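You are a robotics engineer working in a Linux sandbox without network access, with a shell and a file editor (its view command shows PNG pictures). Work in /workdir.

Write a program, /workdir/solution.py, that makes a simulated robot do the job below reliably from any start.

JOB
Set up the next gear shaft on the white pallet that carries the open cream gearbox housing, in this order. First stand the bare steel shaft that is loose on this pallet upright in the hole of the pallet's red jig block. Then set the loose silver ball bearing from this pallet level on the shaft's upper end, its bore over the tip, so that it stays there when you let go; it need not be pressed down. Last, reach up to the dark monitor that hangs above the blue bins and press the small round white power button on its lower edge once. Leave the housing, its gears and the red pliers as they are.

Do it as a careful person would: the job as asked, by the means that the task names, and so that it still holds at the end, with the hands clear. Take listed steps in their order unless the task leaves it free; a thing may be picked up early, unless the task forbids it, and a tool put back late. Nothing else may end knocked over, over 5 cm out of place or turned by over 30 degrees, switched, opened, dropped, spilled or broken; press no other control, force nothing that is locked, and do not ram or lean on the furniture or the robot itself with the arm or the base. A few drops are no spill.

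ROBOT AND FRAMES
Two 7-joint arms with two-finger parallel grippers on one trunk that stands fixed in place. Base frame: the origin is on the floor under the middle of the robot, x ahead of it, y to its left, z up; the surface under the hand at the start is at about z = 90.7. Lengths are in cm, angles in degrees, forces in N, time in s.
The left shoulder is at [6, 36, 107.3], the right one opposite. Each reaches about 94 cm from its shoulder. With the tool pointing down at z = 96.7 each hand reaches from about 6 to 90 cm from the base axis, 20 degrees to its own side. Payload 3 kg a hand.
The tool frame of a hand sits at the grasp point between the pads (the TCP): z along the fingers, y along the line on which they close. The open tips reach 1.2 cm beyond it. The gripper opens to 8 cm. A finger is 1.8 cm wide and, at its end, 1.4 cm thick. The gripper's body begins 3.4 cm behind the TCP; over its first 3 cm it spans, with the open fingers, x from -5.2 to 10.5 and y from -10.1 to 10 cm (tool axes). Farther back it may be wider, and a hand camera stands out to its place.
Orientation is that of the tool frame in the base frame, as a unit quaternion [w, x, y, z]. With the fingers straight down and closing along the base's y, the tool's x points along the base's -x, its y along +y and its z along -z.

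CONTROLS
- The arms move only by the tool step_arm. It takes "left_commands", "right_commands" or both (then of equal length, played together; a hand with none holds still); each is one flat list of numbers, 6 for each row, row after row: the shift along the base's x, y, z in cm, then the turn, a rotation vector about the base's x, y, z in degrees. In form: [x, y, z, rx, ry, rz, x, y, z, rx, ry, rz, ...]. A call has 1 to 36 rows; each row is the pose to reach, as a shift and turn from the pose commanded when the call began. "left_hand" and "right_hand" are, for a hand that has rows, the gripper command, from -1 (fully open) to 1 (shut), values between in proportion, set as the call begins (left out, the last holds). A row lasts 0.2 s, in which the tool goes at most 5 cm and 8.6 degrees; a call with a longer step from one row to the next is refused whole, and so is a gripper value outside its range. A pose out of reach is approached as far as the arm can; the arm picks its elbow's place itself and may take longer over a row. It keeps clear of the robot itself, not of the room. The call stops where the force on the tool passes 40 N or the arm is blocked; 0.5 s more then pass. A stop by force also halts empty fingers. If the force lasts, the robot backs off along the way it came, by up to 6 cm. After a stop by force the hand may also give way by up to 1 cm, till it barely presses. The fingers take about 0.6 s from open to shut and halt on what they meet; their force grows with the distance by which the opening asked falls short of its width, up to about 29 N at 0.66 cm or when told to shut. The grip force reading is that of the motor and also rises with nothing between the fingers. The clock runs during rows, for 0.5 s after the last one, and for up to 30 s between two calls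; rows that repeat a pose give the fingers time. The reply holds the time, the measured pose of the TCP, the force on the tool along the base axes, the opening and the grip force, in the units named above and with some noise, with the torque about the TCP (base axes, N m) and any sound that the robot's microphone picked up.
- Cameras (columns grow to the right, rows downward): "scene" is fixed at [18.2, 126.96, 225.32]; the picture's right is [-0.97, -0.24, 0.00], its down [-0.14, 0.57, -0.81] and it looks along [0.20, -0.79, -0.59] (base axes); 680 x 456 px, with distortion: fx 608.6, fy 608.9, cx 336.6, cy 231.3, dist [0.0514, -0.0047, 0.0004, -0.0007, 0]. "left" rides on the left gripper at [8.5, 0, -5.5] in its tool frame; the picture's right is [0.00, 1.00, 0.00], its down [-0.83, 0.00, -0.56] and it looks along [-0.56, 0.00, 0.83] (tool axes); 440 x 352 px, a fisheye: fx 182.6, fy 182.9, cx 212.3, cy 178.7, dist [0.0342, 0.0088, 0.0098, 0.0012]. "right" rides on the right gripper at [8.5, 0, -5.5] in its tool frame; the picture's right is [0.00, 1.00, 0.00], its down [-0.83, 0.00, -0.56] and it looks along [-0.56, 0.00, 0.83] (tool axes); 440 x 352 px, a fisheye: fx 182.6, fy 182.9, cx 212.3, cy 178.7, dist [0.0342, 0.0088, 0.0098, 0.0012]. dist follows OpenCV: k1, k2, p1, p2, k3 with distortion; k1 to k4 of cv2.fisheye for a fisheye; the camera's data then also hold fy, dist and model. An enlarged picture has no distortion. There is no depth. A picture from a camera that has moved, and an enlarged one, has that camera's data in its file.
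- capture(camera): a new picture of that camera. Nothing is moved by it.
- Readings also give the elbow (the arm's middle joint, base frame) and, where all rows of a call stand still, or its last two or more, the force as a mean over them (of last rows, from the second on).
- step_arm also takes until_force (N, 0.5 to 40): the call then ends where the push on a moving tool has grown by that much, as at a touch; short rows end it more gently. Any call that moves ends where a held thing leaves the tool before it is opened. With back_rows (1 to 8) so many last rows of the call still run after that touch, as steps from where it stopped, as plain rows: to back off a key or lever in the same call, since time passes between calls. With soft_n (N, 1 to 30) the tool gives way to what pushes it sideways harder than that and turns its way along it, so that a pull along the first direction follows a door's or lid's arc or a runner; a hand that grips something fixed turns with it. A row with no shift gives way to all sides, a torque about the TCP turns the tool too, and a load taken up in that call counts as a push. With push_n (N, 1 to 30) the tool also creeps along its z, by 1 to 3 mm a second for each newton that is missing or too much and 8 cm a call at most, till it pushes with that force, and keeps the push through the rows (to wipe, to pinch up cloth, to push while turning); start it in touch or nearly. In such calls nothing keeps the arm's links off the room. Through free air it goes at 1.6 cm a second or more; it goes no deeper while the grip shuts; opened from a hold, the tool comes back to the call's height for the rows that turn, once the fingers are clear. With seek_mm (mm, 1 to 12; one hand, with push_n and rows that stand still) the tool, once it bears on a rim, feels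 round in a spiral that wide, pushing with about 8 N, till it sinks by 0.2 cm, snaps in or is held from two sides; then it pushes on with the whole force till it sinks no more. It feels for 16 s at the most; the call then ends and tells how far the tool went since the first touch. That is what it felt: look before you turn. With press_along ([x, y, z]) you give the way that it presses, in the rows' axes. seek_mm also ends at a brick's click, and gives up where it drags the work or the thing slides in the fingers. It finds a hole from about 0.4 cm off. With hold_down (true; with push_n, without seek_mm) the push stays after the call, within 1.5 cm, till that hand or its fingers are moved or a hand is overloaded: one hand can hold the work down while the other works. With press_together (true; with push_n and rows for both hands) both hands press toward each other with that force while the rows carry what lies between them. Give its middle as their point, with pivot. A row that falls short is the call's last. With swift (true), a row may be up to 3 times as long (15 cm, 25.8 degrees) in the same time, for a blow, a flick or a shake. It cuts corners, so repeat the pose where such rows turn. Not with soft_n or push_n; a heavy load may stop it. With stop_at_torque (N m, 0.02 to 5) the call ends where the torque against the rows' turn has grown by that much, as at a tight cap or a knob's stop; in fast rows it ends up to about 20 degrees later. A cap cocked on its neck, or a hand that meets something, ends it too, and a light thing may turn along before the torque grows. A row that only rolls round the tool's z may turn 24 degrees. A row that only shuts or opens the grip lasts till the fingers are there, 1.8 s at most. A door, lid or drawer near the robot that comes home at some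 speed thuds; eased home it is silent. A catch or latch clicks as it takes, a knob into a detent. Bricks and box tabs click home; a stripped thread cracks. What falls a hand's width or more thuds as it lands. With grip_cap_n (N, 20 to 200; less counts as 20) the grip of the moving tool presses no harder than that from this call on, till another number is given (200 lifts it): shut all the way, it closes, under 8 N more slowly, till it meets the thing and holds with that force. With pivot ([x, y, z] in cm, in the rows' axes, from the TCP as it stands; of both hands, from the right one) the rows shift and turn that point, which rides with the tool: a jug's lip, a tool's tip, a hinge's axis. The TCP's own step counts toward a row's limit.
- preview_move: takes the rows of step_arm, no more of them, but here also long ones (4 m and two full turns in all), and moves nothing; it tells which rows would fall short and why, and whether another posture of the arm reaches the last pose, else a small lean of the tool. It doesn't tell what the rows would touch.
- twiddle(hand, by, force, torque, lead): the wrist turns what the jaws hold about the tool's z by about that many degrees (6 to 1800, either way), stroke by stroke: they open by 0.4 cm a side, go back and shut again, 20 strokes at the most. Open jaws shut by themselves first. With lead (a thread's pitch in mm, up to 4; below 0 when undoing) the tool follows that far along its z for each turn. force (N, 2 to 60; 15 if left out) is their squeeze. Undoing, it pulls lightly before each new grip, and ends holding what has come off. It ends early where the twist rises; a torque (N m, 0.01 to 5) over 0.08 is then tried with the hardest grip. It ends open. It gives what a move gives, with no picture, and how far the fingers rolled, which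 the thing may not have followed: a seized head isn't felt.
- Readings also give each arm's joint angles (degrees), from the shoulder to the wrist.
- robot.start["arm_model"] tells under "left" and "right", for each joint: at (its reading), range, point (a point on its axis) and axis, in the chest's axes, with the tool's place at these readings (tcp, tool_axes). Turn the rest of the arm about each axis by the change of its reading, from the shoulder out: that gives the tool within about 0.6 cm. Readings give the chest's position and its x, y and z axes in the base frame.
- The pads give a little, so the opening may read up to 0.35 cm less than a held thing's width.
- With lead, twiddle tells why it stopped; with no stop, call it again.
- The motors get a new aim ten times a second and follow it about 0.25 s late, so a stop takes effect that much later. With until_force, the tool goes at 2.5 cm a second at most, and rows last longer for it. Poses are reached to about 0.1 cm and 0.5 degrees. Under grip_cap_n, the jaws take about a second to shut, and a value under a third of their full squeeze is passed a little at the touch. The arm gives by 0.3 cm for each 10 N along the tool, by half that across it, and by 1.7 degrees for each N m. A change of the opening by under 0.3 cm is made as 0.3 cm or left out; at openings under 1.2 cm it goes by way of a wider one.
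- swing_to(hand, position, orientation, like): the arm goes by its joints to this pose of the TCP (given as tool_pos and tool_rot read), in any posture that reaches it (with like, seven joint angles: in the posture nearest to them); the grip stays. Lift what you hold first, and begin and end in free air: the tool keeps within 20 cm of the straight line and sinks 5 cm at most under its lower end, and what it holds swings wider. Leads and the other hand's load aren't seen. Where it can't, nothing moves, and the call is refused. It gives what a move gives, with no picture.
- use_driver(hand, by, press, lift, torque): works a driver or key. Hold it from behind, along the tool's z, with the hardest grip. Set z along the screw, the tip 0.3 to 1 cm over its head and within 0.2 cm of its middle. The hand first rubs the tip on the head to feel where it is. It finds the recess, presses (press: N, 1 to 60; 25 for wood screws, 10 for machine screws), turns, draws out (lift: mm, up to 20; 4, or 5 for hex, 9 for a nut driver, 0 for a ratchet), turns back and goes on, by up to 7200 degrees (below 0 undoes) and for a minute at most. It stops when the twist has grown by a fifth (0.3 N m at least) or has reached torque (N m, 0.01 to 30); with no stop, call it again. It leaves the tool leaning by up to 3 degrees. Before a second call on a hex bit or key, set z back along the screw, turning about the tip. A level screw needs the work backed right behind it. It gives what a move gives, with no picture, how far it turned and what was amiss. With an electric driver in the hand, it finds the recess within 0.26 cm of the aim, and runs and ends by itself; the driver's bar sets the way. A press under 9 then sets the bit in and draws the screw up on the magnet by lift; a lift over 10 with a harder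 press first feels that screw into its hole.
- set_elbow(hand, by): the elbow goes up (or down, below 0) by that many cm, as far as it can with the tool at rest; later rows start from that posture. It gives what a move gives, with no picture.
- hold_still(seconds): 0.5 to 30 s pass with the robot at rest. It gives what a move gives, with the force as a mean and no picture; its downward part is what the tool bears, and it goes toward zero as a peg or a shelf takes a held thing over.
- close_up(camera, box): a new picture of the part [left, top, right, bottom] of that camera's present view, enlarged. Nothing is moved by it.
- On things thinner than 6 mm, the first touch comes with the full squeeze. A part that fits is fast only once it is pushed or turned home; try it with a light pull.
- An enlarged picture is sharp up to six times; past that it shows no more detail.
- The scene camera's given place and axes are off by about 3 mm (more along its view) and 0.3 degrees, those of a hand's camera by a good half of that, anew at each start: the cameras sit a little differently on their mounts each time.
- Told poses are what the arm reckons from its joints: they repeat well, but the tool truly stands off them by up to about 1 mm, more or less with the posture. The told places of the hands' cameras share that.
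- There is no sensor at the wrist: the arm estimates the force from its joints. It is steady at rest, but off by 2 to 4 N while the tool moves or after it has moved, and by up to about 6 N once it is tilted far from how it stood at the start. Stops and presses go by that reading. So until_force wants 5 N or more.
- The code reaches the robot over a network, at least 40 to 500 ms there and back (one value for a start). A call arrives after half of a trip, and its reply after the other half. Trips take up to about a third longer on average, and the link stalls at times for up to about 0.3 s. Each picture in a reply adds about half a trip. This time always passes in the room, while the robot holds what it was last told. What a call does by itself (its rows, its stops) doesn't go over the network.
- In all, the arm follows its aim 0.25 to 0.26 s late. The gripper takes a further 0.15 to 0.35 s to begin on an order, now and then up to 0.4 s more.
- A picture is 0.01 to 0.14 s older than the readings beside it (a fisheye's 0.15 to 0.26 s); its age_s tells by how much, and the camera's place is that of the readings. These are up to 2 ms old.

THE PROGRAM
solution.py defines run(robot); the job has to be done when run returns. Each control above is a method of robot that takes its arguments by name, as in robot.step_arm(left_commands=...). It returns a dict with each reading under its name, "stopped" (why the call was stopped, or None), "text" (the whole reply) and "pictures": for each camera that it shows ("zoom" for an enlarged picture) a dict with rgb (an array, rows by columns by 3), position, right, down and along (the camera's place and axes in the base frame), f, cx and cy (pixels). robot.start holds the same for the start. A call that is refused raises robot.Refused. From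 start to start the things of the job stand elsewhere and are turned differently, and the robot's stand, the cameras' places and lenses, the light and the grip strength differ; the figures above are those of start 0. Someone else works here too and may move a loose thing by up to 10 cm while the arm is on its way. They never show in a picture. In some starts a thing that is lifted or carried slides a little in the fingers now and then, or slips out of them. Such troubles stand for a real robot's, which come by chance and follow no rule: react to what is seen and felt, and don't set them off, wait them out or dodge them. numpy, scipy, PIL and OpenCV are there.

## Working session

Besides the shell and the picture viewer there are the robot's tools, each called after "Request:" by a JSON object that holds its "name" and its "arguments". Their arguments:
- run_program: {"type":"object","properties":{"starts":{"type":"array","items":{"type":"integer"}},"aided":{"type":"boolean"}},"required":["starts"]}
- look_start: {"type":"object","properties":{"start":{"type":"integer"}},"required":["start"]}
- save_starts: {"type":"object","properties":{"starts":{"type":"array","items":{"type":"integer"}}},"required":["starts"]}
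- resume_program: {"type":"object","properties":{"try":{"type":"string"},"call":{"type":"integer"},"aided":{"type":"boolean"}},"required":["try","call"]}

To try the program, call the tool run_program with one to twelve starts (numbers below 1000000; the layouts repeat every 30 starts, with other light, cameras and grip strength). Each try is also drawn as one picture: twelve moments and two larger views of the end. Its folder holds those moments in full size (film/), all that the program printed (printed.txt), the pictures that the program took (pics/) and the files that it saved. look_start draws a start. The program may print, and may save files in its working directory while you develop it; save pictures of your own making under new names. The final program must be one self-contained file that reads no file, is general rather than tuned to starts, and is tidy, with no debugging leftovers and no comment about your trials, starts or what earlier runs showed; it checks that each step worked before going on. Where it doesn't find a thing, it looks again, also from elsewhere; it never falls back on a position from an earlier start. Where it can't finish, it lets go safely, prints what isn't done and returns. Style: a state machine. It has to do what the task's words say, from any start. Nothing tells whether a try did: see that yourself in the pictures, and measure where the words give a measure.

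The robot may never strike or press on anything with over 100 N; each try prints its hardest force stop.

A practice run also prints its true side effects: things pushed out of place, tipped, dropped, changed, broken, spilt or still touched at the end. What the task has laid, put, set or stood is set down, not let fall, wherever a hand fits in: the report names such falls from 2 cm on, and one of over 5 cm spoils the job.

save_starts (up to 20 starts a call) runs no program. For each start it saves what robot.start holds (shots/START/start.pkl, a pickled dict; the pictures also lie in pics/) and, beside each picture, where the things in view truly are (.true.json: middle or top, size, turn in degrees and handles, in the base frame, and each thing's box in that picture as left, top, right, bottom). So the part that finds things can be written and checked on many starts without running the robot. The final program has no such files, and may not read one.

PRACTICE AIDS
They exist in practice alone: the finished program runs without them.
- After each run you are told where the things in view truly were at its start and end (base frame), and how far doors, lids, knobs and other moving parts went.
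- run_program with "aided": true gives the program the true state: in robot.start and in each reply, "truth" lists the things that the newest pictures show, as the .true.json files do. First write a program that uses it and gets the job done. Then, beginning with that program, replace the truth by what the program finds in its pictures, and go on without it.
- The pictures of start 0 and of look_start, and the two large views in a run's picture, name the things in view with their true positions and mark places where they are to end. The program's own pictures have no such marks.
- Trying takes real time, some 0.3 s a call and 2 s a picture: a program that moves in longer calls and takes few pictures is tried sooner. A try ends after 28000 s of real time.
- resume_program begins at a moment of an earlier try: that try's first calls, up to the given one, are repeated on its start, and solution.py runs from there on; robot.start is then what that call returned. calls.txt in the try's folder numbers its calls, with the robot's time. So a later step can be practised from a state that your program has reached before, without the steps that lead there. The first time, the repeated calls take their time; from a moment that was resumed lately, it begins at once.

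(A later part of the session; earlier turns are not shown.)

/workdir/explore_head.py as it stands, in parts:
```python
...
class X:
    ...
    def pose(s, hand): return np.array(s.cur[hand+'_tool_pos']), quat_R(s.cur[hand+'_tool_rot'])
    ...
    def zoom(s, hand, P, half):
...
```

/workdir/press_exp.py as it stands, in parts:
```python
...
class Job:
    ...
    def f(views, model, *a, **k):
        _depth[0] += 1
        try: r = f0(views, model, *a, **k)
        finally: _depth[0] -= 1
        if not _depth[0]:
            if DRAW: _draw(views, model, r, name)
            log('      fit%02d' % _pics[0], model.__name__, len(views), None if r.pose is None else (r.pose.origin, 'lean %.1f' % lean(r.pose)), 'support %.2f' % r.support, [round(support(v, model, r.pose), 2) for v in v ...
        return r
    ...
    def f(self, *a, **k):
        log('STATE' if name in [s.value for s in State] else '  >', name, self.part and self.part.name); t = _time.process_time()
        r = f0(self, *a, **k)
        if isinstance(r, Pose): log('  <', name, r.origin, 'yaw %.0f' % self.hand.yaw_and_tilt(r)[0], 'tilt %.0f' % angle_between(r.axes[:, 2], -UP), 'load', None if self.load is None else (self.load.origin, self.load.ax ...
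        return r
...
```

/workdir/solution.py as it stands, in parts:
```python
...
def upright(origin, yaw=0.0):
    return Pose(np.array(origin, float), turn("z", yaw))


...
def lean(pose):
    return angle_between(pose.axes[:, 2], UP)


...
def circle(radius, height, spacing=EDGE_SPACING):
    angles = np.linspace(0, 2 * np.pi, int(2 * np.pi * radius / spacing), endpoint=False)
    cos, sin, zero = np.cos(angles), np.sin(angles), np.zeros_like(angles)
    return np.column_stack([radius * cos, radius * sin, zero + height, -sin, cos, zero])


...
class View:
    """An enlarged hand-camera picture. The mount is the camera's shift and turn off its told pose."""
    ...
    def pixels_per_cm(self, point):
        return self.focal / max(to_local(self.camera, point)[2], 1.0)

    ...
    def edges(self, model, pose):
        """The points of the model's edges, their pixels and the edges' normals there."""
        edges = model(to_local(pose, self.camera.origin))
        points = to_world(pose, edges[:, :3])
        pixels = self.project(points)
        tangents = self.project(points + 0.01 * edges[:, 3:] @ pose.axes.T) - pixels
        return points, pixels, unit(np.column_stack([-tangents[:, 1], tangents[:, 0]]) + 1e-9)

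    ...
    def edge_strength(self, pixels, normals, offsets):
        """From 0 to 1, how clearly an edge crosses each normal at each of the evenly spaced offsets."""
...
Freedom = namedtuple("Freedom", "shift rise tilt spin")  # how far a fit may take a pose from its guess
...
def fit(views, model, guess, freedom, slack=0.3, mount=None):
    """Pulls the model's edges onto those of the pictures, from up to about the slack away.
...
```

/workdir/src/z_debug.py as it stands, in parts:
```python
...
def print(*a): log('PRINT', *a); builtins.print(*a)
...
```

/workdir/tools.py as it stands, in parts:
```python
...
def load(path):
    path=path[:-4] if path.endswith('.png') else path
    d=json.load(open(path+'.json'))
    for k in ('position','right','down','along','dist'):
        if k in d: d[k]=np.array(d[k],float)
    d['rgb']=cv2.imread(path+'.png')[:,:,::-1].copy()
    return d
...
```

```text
truly, parts that move: green acknowledge button slides from 0 (shut) to 3 (open) mm: -0 at the start, -0 to -0 on the way, -0 at the end; track roller turns from 0 (shut) to 360 (open) degrees: 0 at the start, 0 to 0 on the way, 0 at the end; track roller turns from 0 (shut) to 360 (open) degrees: 0 at the start, 0 to 0 on the way, 0 at the end; track roller turns from 0 (shut) to 360 (open) degrees: 0 at the start, 0 to 0 on the way, 0 at the end; track roller turns from 0 (shut) to 360 (open) degrees: 0 at the start, 0 to 0 on the way, 0 at the end; track roller turns from 0 (shut) to 360 (open) degrees: 0 at the start, 0 to 0 on the way, 0 at the end; track roller turns from 0 (shut) to 360 (open) degrees: 0 at the start, 0 to 0 on the way, 0 at the end; input shaft turns from 0 (shut) to 360 (open) degrees: -0 at the start, -0 to -0 on the way, -0 at the end

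start 107: the program ran to its end; ended at 193 s after 100 calls; force stops 0; side effects: none; picture: runs/036_start107/film.png
truly, at the start (base frame, cm): steel shaft middle [63.5, -8.2, 97.4], turned -90.0 degrees; near jig's hole top [65.6, 0.9, 92.8], turned 158.0 degrees; ball bearing middle [65.3, 13.0, 92.7], turned 143.0 degrees; mouth of the shaft's upper journal top [63.5, -8.2, 101.9], turned -90.0 degrees; oil bottle middle [88.2, -27.2, 126.3], turned -180.0 degrees; thumb screw middle [66.5, 59.3, 100.8], turned 180.0 degrees; green acknowledge button middle [93.4, 26.4, 111.1], slid to -0.0 (shut 0.0, open 0.3); 4 mm hex driver bit middle [89.4, 19.7, 108.2], turned -180.0 degrees; input shaft middle [44.9, -9.3, 99.8], turned to -0.0 degrees (shut 0.0, open 360.0); small gear assembly middle [44.5, -9.3, 99.8], turned -180.0 degrees; 5 mm hex driver bit middle [89.4, 18.1, 108.2], turned -180.0 degrees; parts bin middle [99.4, -41.0, 129.4], turned -180.0 degrees; cross screwdriver middle [77.0, 43.0, 93.5], turned -172.0 degrees; track roller middle [68.6, -34.6, 88.0], turned to 0.0 degrees (shut 0.0, open 360.0); track roller middle [68.6, -39.2, 88.0], turned to 0.0 degrees (shut 0.0, open 360.0); track roller middle [68.6, -30.1, 88.0], turned to 0.0 degrees (shut 0.0, open 360.0)
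truly, at the end (base frame, cm): steel shaft middle [65.6, 1.0, 98.2], turned -90.0 degrees; near jig's hole top [65.6, 0.9, 92.8], turned 158.0 degrees; ball bearing middle [65.6, 1.0, 103.4], turned 143.0 degrees; mouth of the shaft's upper journal top [65.6, 1.0, 102.7], turned -90.0 degrees; monitor power button middle [82.0, -2.7, 146.6], slid to -0.0 (shut 0.0, open 0.2); track roller middle [36.0, -39.2, 88.0], turned to 0.0 degrees (shut 0.0, open 360.0); track roller middle [36.0, -34.6, 88.0], turned to 0.0 degrees (shut 0.0, open 360.0); track roller middle [36.0, -43.7, 88.0], turned to 0.0 degrees (shut 0.0, open 360.0); track roller middle [36.0, -30.1, 88.0], turned to 0.0 degrees (shut 0.0, open 360.0); track roller middle [36.0, -48.3, 88.0], turned to 0.0 degrees (shut 0.0, open 360.0); small gear assembly middle [44.5, -9.3, 99.8], turned 180.0 degrees; input shaft middle [44.9, -9.3, 99.8], turned to 0.0 degrees (shut 0.0, open 360.0); track roller middle [36.0, -25.5, 88.0], turned to 0.0 degrees (shut 0.0, open 360.0); thumb screw middle [66.5, 59.3, 100.8], turned 180.0 degrees; track roller middle [36.0, 24.5, 88.0], turned to 0.0 degrees (shut 0.0, open 360.0); track roller middle [36.0, -52.8, 88.0], turned to 0.0 degrees (shut 0.0, open 360.0)
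truly, parts that move: green acknowledge button slides from 0 (shut) to 3 (open) mm: -0 at the start, -0 to -0 on the way, -0 at the end; input shaft turns from 0 (shut) to 360 (open) degrees: -0 at the start, -0 to -0 on the way, 0 at the end; track roller turns from 0 (shut) to 360 (open) degrees: 0 at the start, 0 to 0 on the way, 0 at the end; track roller turns from 0 (shut) to 360 (open) degrees: 0 at the start, 0 to 0 on the way, 0 at the end; track roller turns from 0 (shut) to 360 (open) degrees: 0 at the start, 0 to 0 on the way, 0 at the end; track roller turns from 0 (shut) to 360 (open) degrees: 0 at the start, 0 to 0 on the way, 0 at the end; track roller turns from 0 (shut) to 360 (open) degrees: 0 at the start, 0 to 0 on the way, 0 at the end; track roller turns from 0 (shut) to 360 (open) degrees: 0 at the start, 0 to 0 on the way, 0 at the end

start 108: the program ran to its end; ended at 157 s after 86 calls; force stops 0; side effects: none; picture: runs/036_start108/film.png
truly, at the start (base frame, cm): steel shaft middle [68.4, -9.8, 97.4], turned 98.0 degrees; near jig's hole top [62.2, -1.1, 92.8], turned 180.0 degrees; ball bearing middle [63.2, 6.9, 92.7], turned 179.0 degrees; mouth of the shaft's upper journal top [68.4, -9.8, 101.9], turned 98.0 degrees; oil bottle middle [88.2, -27.2, 126.3], turned -180.0 degrees; thumb screw middle [66.5, 59.3, 100.8], turned 180.0 degrees; 4 mm hex driver bit middle [89.4, 19.7, 108.2], turned -180.0 degrees; input shaft middle [44.9, -9.3, 99.8], turned to -0.0 degrees (shut 0.0, open 360.0); small gear assembly middle [44.5, -9.3, 99.8], turned -180.0 degrees; 5 mm hex driver bit middle [89.4, 18.1, 108.2], turned -180.0 degrees; parts bin middle [99.4, -41.0, 129.4], turned -180.0 degrees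; cross screwdriver middle [77.0, 43.0, 93.5], turned -172.0 degrees; track roller middle [68.6, -34.6, 88.0], turned to 0.0 degrees (shut 0.0, open 360.0); track roller middle [68.6, -39.2, 88.0], turned to 0.0 degrees (shut 0.0, open 360.0); track roller middle [68.6, -30.1, 88.0], turned to 0.0 degrees (shut 0.0, open 360.0); gearbox cover middle [66.5, 69.1, 102.9], turned 180.0 degrees
truly, at the end (base frame, cm): steel shaft middle [62.2, -1.1, 98.2], turned 98.0 degrees; near jig's hole top [62.2, -1.1, 92.8], turned 180.0 degrees; ball bearing middle [62.2, -1.1, 103.4], turned 179.0 degrees; mouth of the shaft's upper journal top [62.2, -1.1, 102.7], turned 98.0 degrees; monitor power button middle [82.0, -2.7, 146.6], slid to -0.0 (shut 0.0, open 0.2); track roller middle [36.0, -39.2, 88.0], turned to 0.0 degrees (shut 0.0, open 360.0); track roller middle [36.0, -34.6, 88.0], turned to 0.0 degrees (shut 0.0, open 360.0); track roller middle [36.0, -43.7, 88.0], turned to 0.0 degrees (shut 0.0, open 360.0); track roller middle [36.0, -30.1, 88.0], turned to 0.0 degrees (shut 0.0, open 360.0); track roller middle [36.0, -48.3, 88.0], turned to 0.0 degrees (shut 0.0, open 360.0); small gear assembly middle [44.5, -9.3, 99.8], turned -180.0 degrees; input shaft middle [44.9, -9.3, 99.8], turned to -0.0 degrees (shut 0.0, open 360.0); track roller middle [36.0, -25.5, 88.0], turned to 0.0 degrees (shut 0.0, open 360.0); thumb screw middle [66.5, 59.3, 100.8], turned 180.0 degrees; track roller middle [36.0, 24.5, 88.0], turned to 0.0 degrees (shut 0.0, open 360.0); track roller middle [36.0, -52.8, 88.0], turned to 0.0 degrees (shut 0.0, open 360.0)
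truly, parts that move: input shaft turns from 0 (shut) to 360 (open) degrees: -0 at the start, -0 to -0 on the way, -0 at the end; track roller turns from 0 (shut) to 360 (open) degrees: 0 at the start, 0 to 0 on the way, 0 at the end; track roller turns from 0 (shut) to 360 (open) degrees: 0 at the start, 0 to 0 on the way, 0 at the end; track roller turns from 0 (shut) to 360 (open) degrees: 0 at the start, 0 to 0 on the way, 0 at the end; track roller turns from 0 (shut) to 360 (open) degrees: 0 at the start, 0 to 0 on the way, 0 at the end; track roller turns from 0 (shut) to 360 (open) degrees: 0 at the start, 0 to 0 on the way, 0 at the end; track roller turns from 0 (shut) to 360 (open) degrees: 0 at the start, 0 to 0 on the way, 0 at the end; track roller turns from 0 (shut) to 360 (open) degrees: 0 at the start, 0 to 0 on the way, 0 at the end

start 109: the program ran to its end; ended at 210 s after 108 calls; force stops 0; side effects: none; picture: runs/036_start109/film.png
truly, at the start (base frame, cm): steel shaft middle [51.2, -20.9, 97.4], turned -14.0 degrees; near jig's hole top [60.4, -11.6, 92.8], turned -2.0 degrees; ball bearing middle [57.6, -0.6, 92.7], turned -130.0 degrees; mouth of the shaft's upper journal top [51.2, -20.9, 101.9], turned -14.0 degrees; oil bottle cap middle [83.2, -32.2, 130.2], turned -180.0 degrees; oil bottle middle [83.2, -32.2, 126.3], turned -180.0 degrees; thumb screw middle [61.5, 54.3, 100.8], turned 180.0 degrees; nut middle [89.8, -20.3, 124.7], turned 119.0 degrees; circlip middle [92.9, -44.2, 124.4], turned 170.0 degrees; nut middle [89.5, -18.2, 124.7], turned 96.0 degrees; circlip middle [92.8, -48.2, 124.4], turned 100.0 degrees; parts bin middle [91.9, -21.5, 129.4], turned 180.0 degrees; parts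 bin middle [94.4, -46.0, 129.4], turned -180.0 degrees; nut middle [92.0, -18.0, 124.7], turned 4.0 degrees; gearbox cover middle [61.5, 64.1, 102.9], turned 180.0 degrees; circlip middle [96.3, -44.2, 124.4], turned 30.0 degrees
truly, at the end (base frame, cm): steel shaft middle [60.4, -11.6, 98.2], turned -14.0 degrees; near jig's hole top [60.4, -11.6, 92.8], turned -2.0 degrees; ball bearing middle [60.4, -11.6, 103.4], turned -130.0 degrees; mouth of the shaft's upper journal top [60.4, -11.6, 102.7], turned -14.0 degrees; monitor power button middle [77.0, -7.7, 146.6], slid to -0.0 (shut 0.0, open 0.2); thumb screw middle [61.5, 54.3, 100.8], turned 180.0 degrees; input shaft middle [39.9, -14.3, 99.8], turned to 0.0 degrees (shut 0.0, open 360.0); small gear assembly middle [39.5, -14.3, 99.8], turned 180.0 degrees; track roller middle [31.0, -39.6, 88.0], turned to 0.0 degrees (shut 0.0, open 360.0); track roller middle [31.0, -35.1, 88.0], turned to 0.0 degrees (shut 0.0, open 360.0); track roller middle [31.0, -44.2, 88.0], turned to 0.0 degrees (shut 0.0, open 360.0); track roller middle [31.0, -30.5, 88.0], turned to 0.0 degrees (shut 0.0, open 360.0); gearbox cover middle [61.5, 64.1, 102.9], turned 180.0 degrees; track roller middle [31.0, -48.7, 88.0], turned to 0.0 degrees (shut 0.0, open 360.0); large gear assembly middle [39.5, -7.7, 99.8], turned 180.0 degrees; output shaft middle [39.4, -7.7, 99.8], turned to 0.0 degrees (shut 0.0, open 360.0)
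truly, parts that move: input shaft turns from 0 (shut) to 360 (open) degrees: -0 at the start, -0 to -0 on the way, 0 at the end; track roller turns from 0 (shut) to 360 (open) degrees: 0 at the start, 0 to 0 on the way, 0 at the end; track roller turns from 0 (shut) to 360 (open) degrees: 0 at the start, 0 to 0 on the way, 0 at the end; track roller turns from 0 (shut) to 360 (open) degrees: 0 at the start, 0 to 0 on the way, 0 at the end; track roller turns from 0 (shut) to 360 (open) degrees: 0 at the start, 0 to 0 on the way, 0 at the end; track roller turns from 0 (shut) to 360 (open) degrees: 0 at the start, 0 to 0 on the way, 0 at the end; output shaft turns from 0 (shut) to 360 (open) degrees: 0 at the start, 0 to 0 on the way, 0 at the end; track roller turns from 0 (shut) to 360 (open) degrees: 0 at the start, 0 to 0 on the way, 0 at the end
Setback: the screen is still dark.

start 110: the program ran to its end; ended at 180 s after 97 calls; force stops 0; side effects: none; picture: runs/036_start110/film.png
truly, at the start (base frame, cm): steel shaft middle [55.1, -10.6, 97.4], turned 93.0 degrees; near jig's hole top [52.2, 3.9, 92.8], turned 180.0 degrees; ball bearing middle [57.7, 12.7, 92.7], turned 4.0 degrees; mouth of the shaft's upper journal top [55.1, -10.6, 101.9], turned 93.0 degrees; oil bottle cap middle [78.2, -22.2, 130.2], turned -180.0 degrees; oil bottle middle [78.2, -22.2, 126.3], turned -180.0 degrees; green acknowledge button middle [83.4, 31.4, 111.1], slid to -0.0 (shut 0.0, open 0.3); parts bin middle [89.4, -36.0, 129.4], turned -180.0 degrees; 4 mm hex driver bit middle [79.4, 24.7, 108.2], turned -180.0 degrees; 5 mm hex driver bit middle [79.4, 23.1, 108.2], turned -180.0 degrees; nut middle [84.7, -15.0, 124.7], turned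 165.0 degrees; parts bin middle [86.9, -11.5, 129.4], turned 180.0 degrees; parts bin middle [89.4, -39.0, 108.9], turned -180.0 degrees; thumb screw middle [56.5, 64.3, 100.8], turned 180.0 degrees; cross screwdriver middle [67.0, 48.0, 93.5], turned -172.0 degrees; press ram middle [92.5, 56.5, 121.4], slid to -0.0 (shut 0.0, open 6.1)
truly, at the end (base frame, cm): steel shaft middle [52.2, 4.0, 98.2], turned 93.0 degrees; near jig's hole top [52.2, 3.9, 92.8], turned 180.0 degrees; ball bearing middle [52.2, 4.0, 103.4], turned 4.0 degrees; mouth of the shaft's upper journal top [52.2, 4.0, 102.7], turned 93.0 degrees; monitor power button middle [72.0, 2.3, 146.6], slid to -0.0 (shut 0.0, open 0.2); gearbox cover middle [36.4, -66.8, 102.9], turned -180.0 degrees; thumb screw middle [56.5, 64.3, 100.8], turned 180.0 degrees; pliers handle middle [41.9, 17.0, 92.6], turned to 30.0 degrees (shut 0.0, open 38.0); track roller middle [58.6, -38.7, 88.0], turned to 0.0 degrees (shut 0.0, open 360.0); track roller middle [58.6, -34.2, 88.0], turned to 0.0 degrees (shut 0.0, open 360.0); track roller middle [58.6, -43.3, 88.0], turned to 0.0 degrees (shut 0.0, open 360.0); track roller middle [58.6, -29.6, 88.0], turned to 0.0 degrees (shut 0.0, open 360.0); track roller middle [58.6, 29.5, 88.0], turned to 0.0 degrees (shut 0.0, open 360.0); track roller middle [58.6, -47.8, 88.0], turned to 0.0 degrees (shut 0.0, open 360.0); track roller middle [26.0, -38.7, 88.0], turned to 0.0 degrees (shut 0.0, open 360.0); circlip pliers middle [40.7, 12.8, 92.6], turned -34.0 degrees
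truly, parts that move: green acknowledge button slides from 0 (shut) to 3 (open) mm: -0 at the start, -0 to -0 on the way, -0 at the end; press ram slides from 0 (shut) to 61 (open) mm: -0 at the start, -0 to -0 on the way, -0 at the end; track roller turns from 0 (shut) to 360 (open) degrees: 0 at the start, 0 to 0 on the way, 0 at the end; track roller turns from 0 (shut) to 360 (open) degrees: 0 at the start, 0 to 0 on the way, 0 at the end; track roller turns from 0 (shut) to 360 (open) degrees: 0 at the start, 0 to 0 on the way, 0 at the end; track roller turns from 0 (shut) to 360 (open) degrees: 0 at the start, 0 to 0 on the way, 0 at the end; track roller turns from 0 (shut) to 360 (open) degrees: 0 at the start, 0 to 0 on the way, 0 at the end; track roller turns from 0 (shut) to 360 (open) degrees: 0 at the start, 0 to 0 on the way, 0 at the end
Setback: the bearing is no longer where it was seen.

start 111: the program ran to its end; ended at 195 s after 88 calls; force stops 0; side effects: none; picture: runs/036_start111/film.png
truly, at the start (base frame, cm): steel shaft middle [66.1, -9.3, 97.4], turned 114.0 degrees; near jig's hole top [62.2, 3.9, 92.8], turned 180.0 degrees; ball bearing middle [67.3, 14.4, 92.7], turned -45.0 degrees; mouth of the shaft's upper journal top [66.1, -9.3, 101.9], turned 114.0 degrees; oil bottle cap middle [88.2, -22.2, 130.2], turned -180.0 degrees; oil bottle middle [88.2, -22.2, 126.3], turned -180.0 degrees; 4 mm hex driver bit middle [89.4, 24.7, 108.2], turned -180.0 degrees; 5 mm hex driver bit middle [89.4, 23.1, 108.2], turned -180.0 degrees; green acknowledge button middle [93.4, 31.4, 111.1], slid to -0.0 (shut 0.0, open 0.3); thumb screw middle [66.5, 64.3, 100.8], turned 180.0 degrees; pliers handle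 middle [51.9, 17.0, 92.6], turned to 30.0 degrees (shut 0.0, open 38.0); gearbox cover middle [46.4, -66.8, 102.9], turned -180.0 degrees; parts bin middle [99.4, -36.0, 129.4], turned -180.0 degrees; track roller middle [68.6, -34.2, 88.0], turned to 0.0 degrees (shut 0.0, open 360.0); track roller middle [68.6, -38.7, 88.0], turned to 0.0 degrees (shut 0.0, open 360.0); cross screwdriver middle [77.0, 48.0, 93.5], turned -172.0 degrees
truly, at the end (base frame, cm): steel shaft middle [62.2, 4.0, 98.2], turned 115.0 degrees; near jig's hole top [62.2, 3.9, 92.8], turned -180.0 degrees; ball bearing middle [67.4, 14.4, 92.7], turned -44.0 degrees; mouth of the shaft's upper journal top [62.2, 4.0, 102.7], turned 115.0 degrees; track roller middle [36.0, -38.7, 88.0], turned to 0.0 degrees (shut 0.0, open 360.0); gearbox cover middle [46.4, -66.8, 102.9], turned -180.0 degrees; track roller middle [36.0, -34.2, 88.0], turned to 0.0 degrees (shut 0.0, open 360.0); track roller middle [36.0, -43.3, 88.0], turned to 0.0 degrees (shut 0.0, open 360.0); track roller middle [36.0, 29.5, 88.0], turned to 0.0 degrees (shut 0.0, open 360.0); track roller middle [36.0, -29.6, 88.0], turned to 0.0 degrees (shut 0.0, open 360.0); track roller middle [36.0, -47.8, 88.0], turned to 0.0 degrees (shut 0.0, open 360.0); pliers handle middle [51.9, 17.0, 92.6], turned to 30.0 degrees (shut 0.0, open 38.0); track roller middle [36.0, 25.0, 88.0], turned to 0.0 degrees (shut 0.0, open 360.0); track roller middle [36.0, -25.1, 88.0], turned to 0.0 degrees (shut 0.0, open 360.0); track roller middle [36.0, -52.4, 88.0], turned to -0.0 degrees (shut 0.0, open 360.0); circlip pliers middle [50.7, 12.8, 92.6], turned -34.0 degrees
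truly, parts that move: green acknowledge button slides from 0 (shut) to 3 (open) mm: -0 at the start, -0 to -0 on the way, -0 at the end; pliers handle turns from 0 (shut) to 38 (open) degrees: 30 at the start, 30 to 30 on the way, 30 at the end; track roller turns from 0 (shut) to 360 (open) degrees: 0 at the start, 0 to 0 on the way, 0 at the end; track roller turns from 0 (shut) to 360 (open) degrees: 0 at the start, 0 to 0 on the way, 0 at the end; track roller turns from 0 (shut) to 360 (open) degrees: 0 at the start, 0 to 0 on the way, 0 at the end; track roller turns from 0 (shut) to 360 (open) degrees: 0 at the start, 0 to 0 on the way, 0 at the end; track roller turns from 0 (shut) to 360 (open) degrees: 0 at the start, 0 to 0 on the way, 0 at the end; track roller turns from 0 (shut) to 360 (open) degrees: 0 at the start, 0 to 0 on the way, 0 at the end
Setback: the bearing cannot be made out between the fingers.
Setback: the bearing cannot be made out between the fingers.
Setback: the bearing cannot be made out between the fingers.
Setback: the bearing cannot be made out between the fingers.
Setback: the bearing cannot be made out between the fingers.
Setback: the bearing cannot be made out between the fingers.
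Setback: the bearing cannot be made out between the fingers.
Setback: the bearing cannot be made out between the fingers.
Not done: set the bearing on the shaft
Not done: press the monitor's power button
```

```bash
cd /workdir && ls runs/036_start111/pics | tail -40 && tail -45 runs/036_start111/calls.txt | cut -c1-200; echo; tail -40 runs/036_start109/calls.txt | cut -c1-220; cat src/z_debug.py
```

```text
047_zoom.json
047_zoom.png
049_zoom.json
049_zoom.png
056_zoom.json
056_zoom.png
059_zoom.json
059_zoom.png
061_zoom.json
061_zoom.png
064_zoom.json
064_zoom.png
066_zoom.json
066_zoom.png
069_zoom.json
069_zoom.png
073_zoom.json
073_zoom.png
075_zoom.json
075_zoom.png
079_zoom.json
079_zoom.png
082_zoom.json
082_zoom.png
085_zoom.json
085_zoom.png
088_zoom.json
088_zoom.png
090_zoom.json
090_zoom.png
092_zoom.json
092_zoom.png
095_zoom.json
095_zoom.png
097_zoom.json
097_zoom.png
100_zoom.json
100_zoom.png
102_zoom.json
102_zoom.png
44 94.4 s close_up
45 99.5 s step_arm
46 99.8 s close_up
47 102.8 s step_arm
48 103.2 s close_up
49 108.0 s step_arm
50 108.3 s close_up
51 110.4 s step_arm
52 110.7 s close_up
53 114.8 s step_arm
54 115.1 s close_up
55 118.5 s step_arm
56 122.8 s step_arm
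57 123.1 s close_up
58 128.6 s step_arm
59 128.9 s close_up
60 131.8 s step_arm
61 133.8 s step_arm
62 134.1 s close_up
63 139.0 s step_arm
64 139.4 s close_up
65 142.2 s step_arm
66 144.8 s step_arm
67 145.1 s close_up
68 148.7 s step_arm
69 149.0 s close_up
70 152.4 s step_arm
71 152.8 s close_up
72 156.2 s step_arm
73 156.5 s close_up
74 160.1 s step_arm
75 160.4 s close_up
76 164.0 s step_arm
77 164.4 s close_up
78 167.9 s step_arm
79 168.2 s close_up
80 171.8 s step_arm
81 172.1 s close_up
82 175.7 s step_arm
83 180.4 s step_arm
84 184.1 s step_arm
85 186.7 s step_arm
86 189.4 s step_arm
87 191.8 s step_arm
88 194.4 s step_arm

69 131.3 s step_arm
70 131.4 s close_up
71 133.6 s step_arm
72 133.8 s close_up
73 135.6 s step_arm
74 135.7 s close_up
75 140.6 s step_arm
76 142.5 s step_arm
77 144.5 s step_arm
78 148.5 s step_arm
79 149.9 s step_arm
80 154.8 s step_arm
81 154.9 s close_up
82 156.6 s step_arm
83 158.7 s step_arm
84 161.5 s step_arm
85 162.8 s step_arm
86 164.8 s step_arm
87 168.3 s step_arm
88 168.4 s close_up
89 173.0 s step_arm
90 173.1 s close_up
91 175.8 s step_arm
92 176.0 s close_up
93 178.1 s step_arm
94 178.3 s close_up
95 180.1 s step_arm
96 180.2 s close_up
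97 185.1 s step_arm
98 187.0 s step_arm
99 189.0 s step_arm
100 192.8 s step_arm
101 194.2 s step_arm
102 199.0 s step_arm
103 199.2 s close_up
104 200.9 s step_arm
105 203.0 s step_arm
106 205.8 s step_arm
107 207.1 s step_arm
108 209.5 s step_arm


# ---- dev only
import builtins, time as _time, traceback as _tb
_LOG = open('log.txt', 'w')
np.set_printoptions(precision=2, suppress=True, linewidth=200)
def log(*a): builtins.print(*a, file=_LOG, flush=True)
def print(*a): log('PRINT', *a); builtins.print(*a)
_truth = {}
def _tr(r):
    for t in r.get('truth', []) or []:
        if t['name'] in ('steel shaft', "near jig's hole", 'ball bearing', 'monitor power button'):
            new = (t.get('centre', t.get('top')), t.get('tilt'))
            if _truth.get(t['name']) != new: log('      TRUTH', t['name'], *new)
            _truth[t['name']] = new
_n = [0]
_note = Hand.note
def note(self, r):
    _note(self, r)
    y, t = self.yaw_and_tilt(self.pose)
    extra = [l for l in r['text'].split('\n') if not l.startswith(('left_', 'right_', 'chest', 'clock', 'left joints', 'right joints'))] if r is not self.robot.start else ''
    log('   ', _n[0], 't=%.1f' % r['clock'], self.side[0], self.pose.origin, 'yaw %.0f tilt %.1f' % (y, np.degrees(np.linalg.norm(t))), 'open', self.opening, 'F', r[self.side + '_contact_force'], 'elbow', np.round(r[self.side + '_elbow']).astype(int), 'q', np.round(r[self.side + '_joint angles']).astype(int), r['stopped'] or '', extra or '')
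Hand.note = note
_step = Hand.step
def step(self, *a, **k):
    _n[0] += 1; _step(self, *a, **k)
Hand.step = step
_depth = [0]; _pics = [0]
def _draw(views, model, f, tag):
    if f.pose is None: return
    ims = []
    for view in views:
        im = np.clip(view.rgb, 0, 255).astype(np.uint8)[:, :, ::-1].copy()
        for u, v in view.edges(model, f.pose)[1]:
            if abs(u) < 2000 and abs(v) < 2000: cv2.circle(im, (int(round(u * 16)), int(round(v * 16))), 8, (0, 255, 0), -1, cv2.LINE_AA, 4)
        ims.append(im)
    _pics[0] += 1
    cv2.imwrite('fit%02d_%s.jpg' % (_pics[0], model.__name__[:-6]), np.hstack(ims))
def _wrap(name):
    f0 = globals()[name]
    def f(views, model, *a, **k):
        _depth[0] += 1
        try: r = f0(views, model, *a, **k)
        finally: _depth[0] -= 1
        if not _depth[0]:
            if DRAW: _draw(views, model, r, name)
            log('      fit%02d' % _pics[0], model.__name__, len(views), None if r.pose is None else (r.pose.origin, 'lean %.1f' % lean(r.pose)), 'support %.2f' % r.support, [round(support(v, model, r.pose), 2) for v in views] if len(views) > 1 and r.pose is not None else '', '' if r.mount is None else (r.mount[:3], np.degrees(r.mount[3:])))
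        return r
    globals()[name] = f
DRAW = True
_wrap('fit'); _wrap('best_fit')
def _wrapm(name):
    f0 = getattr(Job, name)
    def f(self, *a, **k):
        log('STATE' if name in [s.value for s in State] else '  >', name, self.part and self.part.name); t = _time.process_time()
        r = f0(self, *a, **k)
        if isinstance(r, Pose): log('  <', name, r.origin, 'yaw %.0f' % self.hand.yaw_and_tilt(r)[0], 'tilt %.0f' % angle_between(r.axes[:, 2], -UP), 'load', None if self.load is None else (self.load.origin, self.load.axes[:, 2]), '%.1fs' % (_time.process_time() - t))
        return r
    setattr(Job, name, f)
for _m in [s.value for s in State if s.value] + ['calibrate', 'plan_grasp', 'measure_load', 'find_jig']: _wrapm(_m)
class _R:
    def __init__(s, r): s.r = r; s.start = r.start; s.Refused = r.Refused; _tr(r.start)
    def __getattr__(s, k): return getattr(s.r, k)
    def close_up(s, **k):
        _n[0] += 1; r = s.r.close_up(**k); log('   ', _n[0], 'look'); _tr(r); return r
def run(robot):
    try: Job(_R(robot)).run()
    except Exception:
        log(_tb.format_exc()); raise
```

View /workdir/runs/036_start111/film.png

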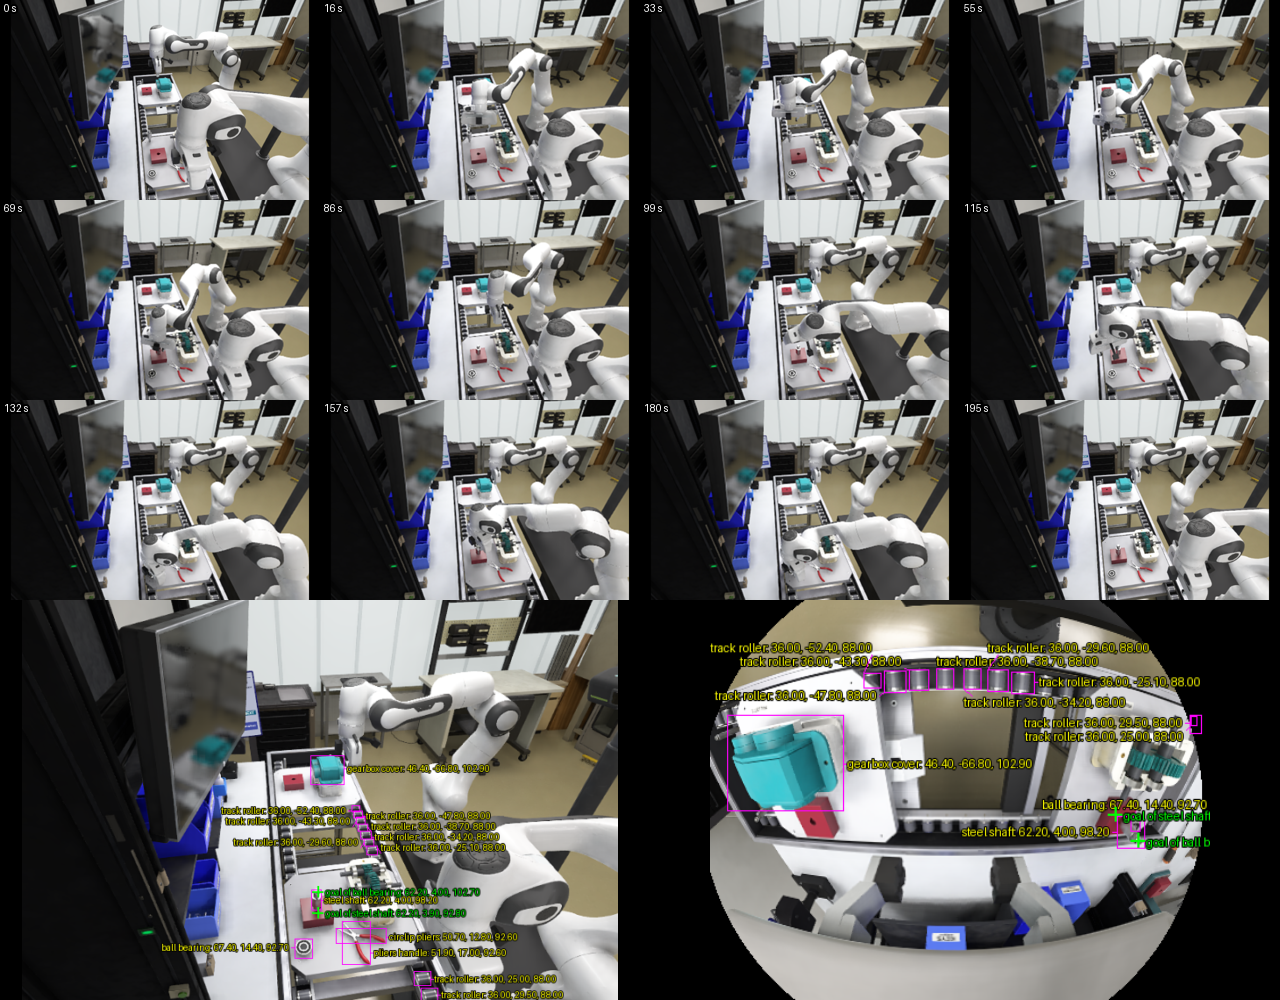

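```bash
cd /workdir && python3 - <<'P'
from PIL import Image
import glob
fs=sorted(glob.glob('runs/036_start111/pics/*zoom.png'))
print([f[-12:] for f in fs])
sel=['073','075','079','082','085','102']
ims=[Image.open(f'runs/036_start111/pics/{s}_zoom.png') for s in sel]
print([i.size for i in ims])
W=500
m=Image.new('RGB',(W*3,W*2))
for k,i in enumerate(ims): m.paste(i.resize((W,W)),(k%3*W,k//3*W))
m.save('/tmp/m.png')
P
cat runs/036_start111/pics/082_zoom.json; ls runs/036_start111
```

```text
['005_zoom.png', '007_zoom.png', '010_zoom.png', '012_zoom.png', '015_zoom.png', '017_zoom.png', '020_zoom.png', '022_zoom.png', '026_zoom.png', '029_zoom.png', '033_zoom.png', '035_zoom.png', '039_zoom.png', '044_zoom.png', '047_zoom.png', '049_zoom.png', '056_zoom.png', '059_zoom.png', '061_zoom.png', '064_zoom.png', '066_zoom.png', '069_zoom.png', '073_zoom.png', '075_zoom.png', '079_zoom.png', '082_zoom.png', '085_zoom.png', '088_zoom.png', '090_zoom.png', '092_zoom.png', '095_zoom.png', '097_zoom.png', '100_zoom.png', '102_zoom.png']
[(440, 440), (440, 440), (440, 440), (440, 440), (440, 440), (440, 440)]
{"position": [54.63, 0.34, 114.19], "right": [-0.4313, 0.9022, -0.0055], "down": [0.7475, 0.3608, 0.5578], "along": [0.5052, 0.2364, -0.83], "f": 289.5, "cx": 220.6, "cy": 150.4, "age_s": 0.169}calls.txt
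film
film.png
pics
printed.txt
solution.py
```

View /tmp/m.png

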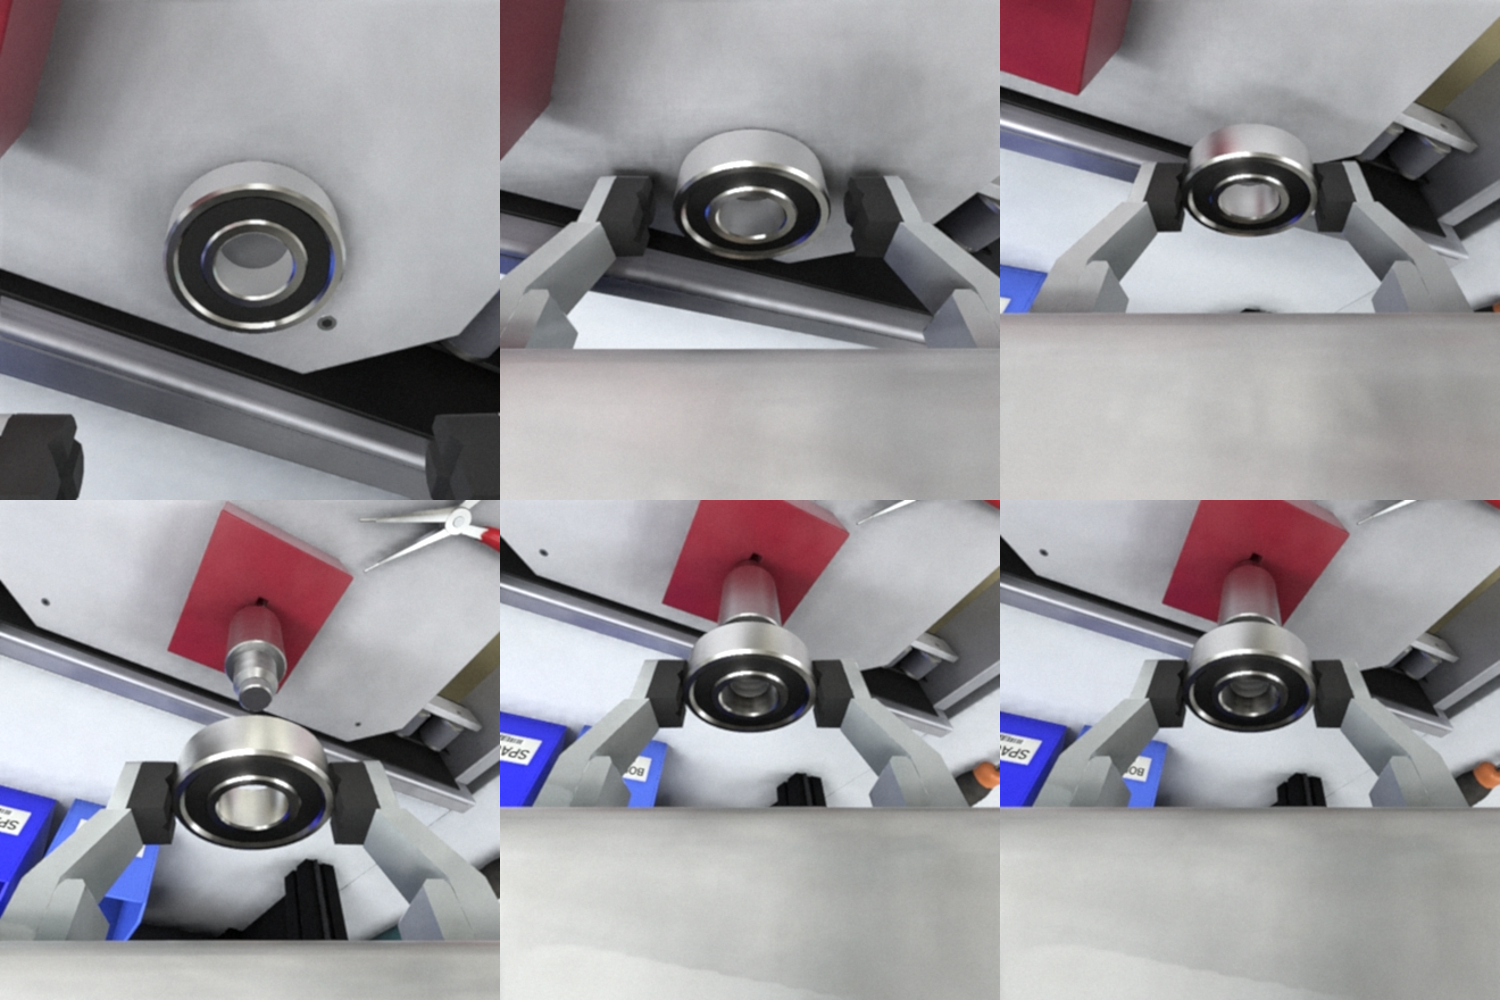

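```bash
cd /workdir && cat > replay111.py <<'P'
import json, numpy as np, cv2, sys
from PIL import Image
import importlib.util
spec=importlib.util.spec_from_file_location('s','solution.py'); S=importlib.util.module_from_spec(spec); spec.loader.exec_module(S)
np.set_printoptions(precision=2,suppress=True)
D='runs/036_start111/pics/'
def pic(n,D=D):
    j=json.load(open(f'{D}{n}_zoom.json')); j['rgb']=np.array(Image.open(f'{D}{n}_zoom.png').convert('RGB')); return j
m=np.zeros(6)
views=[S.View(pic(n),m) for n in ('056','059','061','064')]
f=S.fit(views,S.filled_jig_edges,S.upright([62.2,3.9,95.7],0),S.Freedom(1,.5,.2,3),.6,m)
print(f.pose.origin,f.support,f.mount[:3],np.degrees(f.mount[3:]))
m=f.mount
ims=[]
for n,g in (('079',[67.3,14.4,96.0]),('082',[62.2,4.0,107.3]),('085',[62.2,4.0,102.7]),('102',[62.2,4.0,102.7])):
    v=S.View(pic(n),m)
    r=S.fit([v],S.bearing_edges,S.upright(g),S.FREE,.15)
    print(n,r.pose.origin,S.lean(r.pose),r.support,v.pixels_per_cm(r.pose.origin),v.focal)
    im=cv2.resize(v.rgb.astype(np.uint8),None,fx=4,fy=4,interpolation=cv2.INTER_CUBIC)
    pts,px,nr=v.edges(S.bearing_edges,r.pose)
    offs=np.arange(-8,8.01,.5); tol=max(.7,.04*v.pixels_per_cm(pts.mean(0)))
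    st=v.edge_strength(px,nr,offs)[:,np.abs(offs)<=tol].max(1)
    for (u,w),s in zip(px,st): cv2.circle(im,(int(u*4+2),int(w*4+2)),2,(int(255*(1-s)),int(255*s),0),-1)
    c=(px.mean(0)*4).astype(int); ims.append(im[c[1]-350:c[1]+350,c[0]-350:c[0]+350])
Image.fromarray(np.vstack([np.hstack(ims[:2]),np.hstack(ims[2:])])).save('/tmp/m.png')
P
python3 replay111.py
```

```text
[62.26  4.   95.74] 0.9633082449436188 [-0.02  0.01 -0.08] [-0.07 -0.05  0.01]
079 [67.29 14.53 96.05] 0.6234750436695115 0.7462242245674133 23.044838925312852 243.1
082 [ 62.27   3.98 107.27] 0.4573149269998984 0.7666827440261841 27.452932359932795 289.5
085 [ 62.43   4.23 102.59] 3.7895259809310367 0.5144579410552979 21.925390559397318 238.1
102 [ 62.44   4.23 102.59] 3.8364173637081826 0.5254151821136475 21.908007776923963 238.1
```

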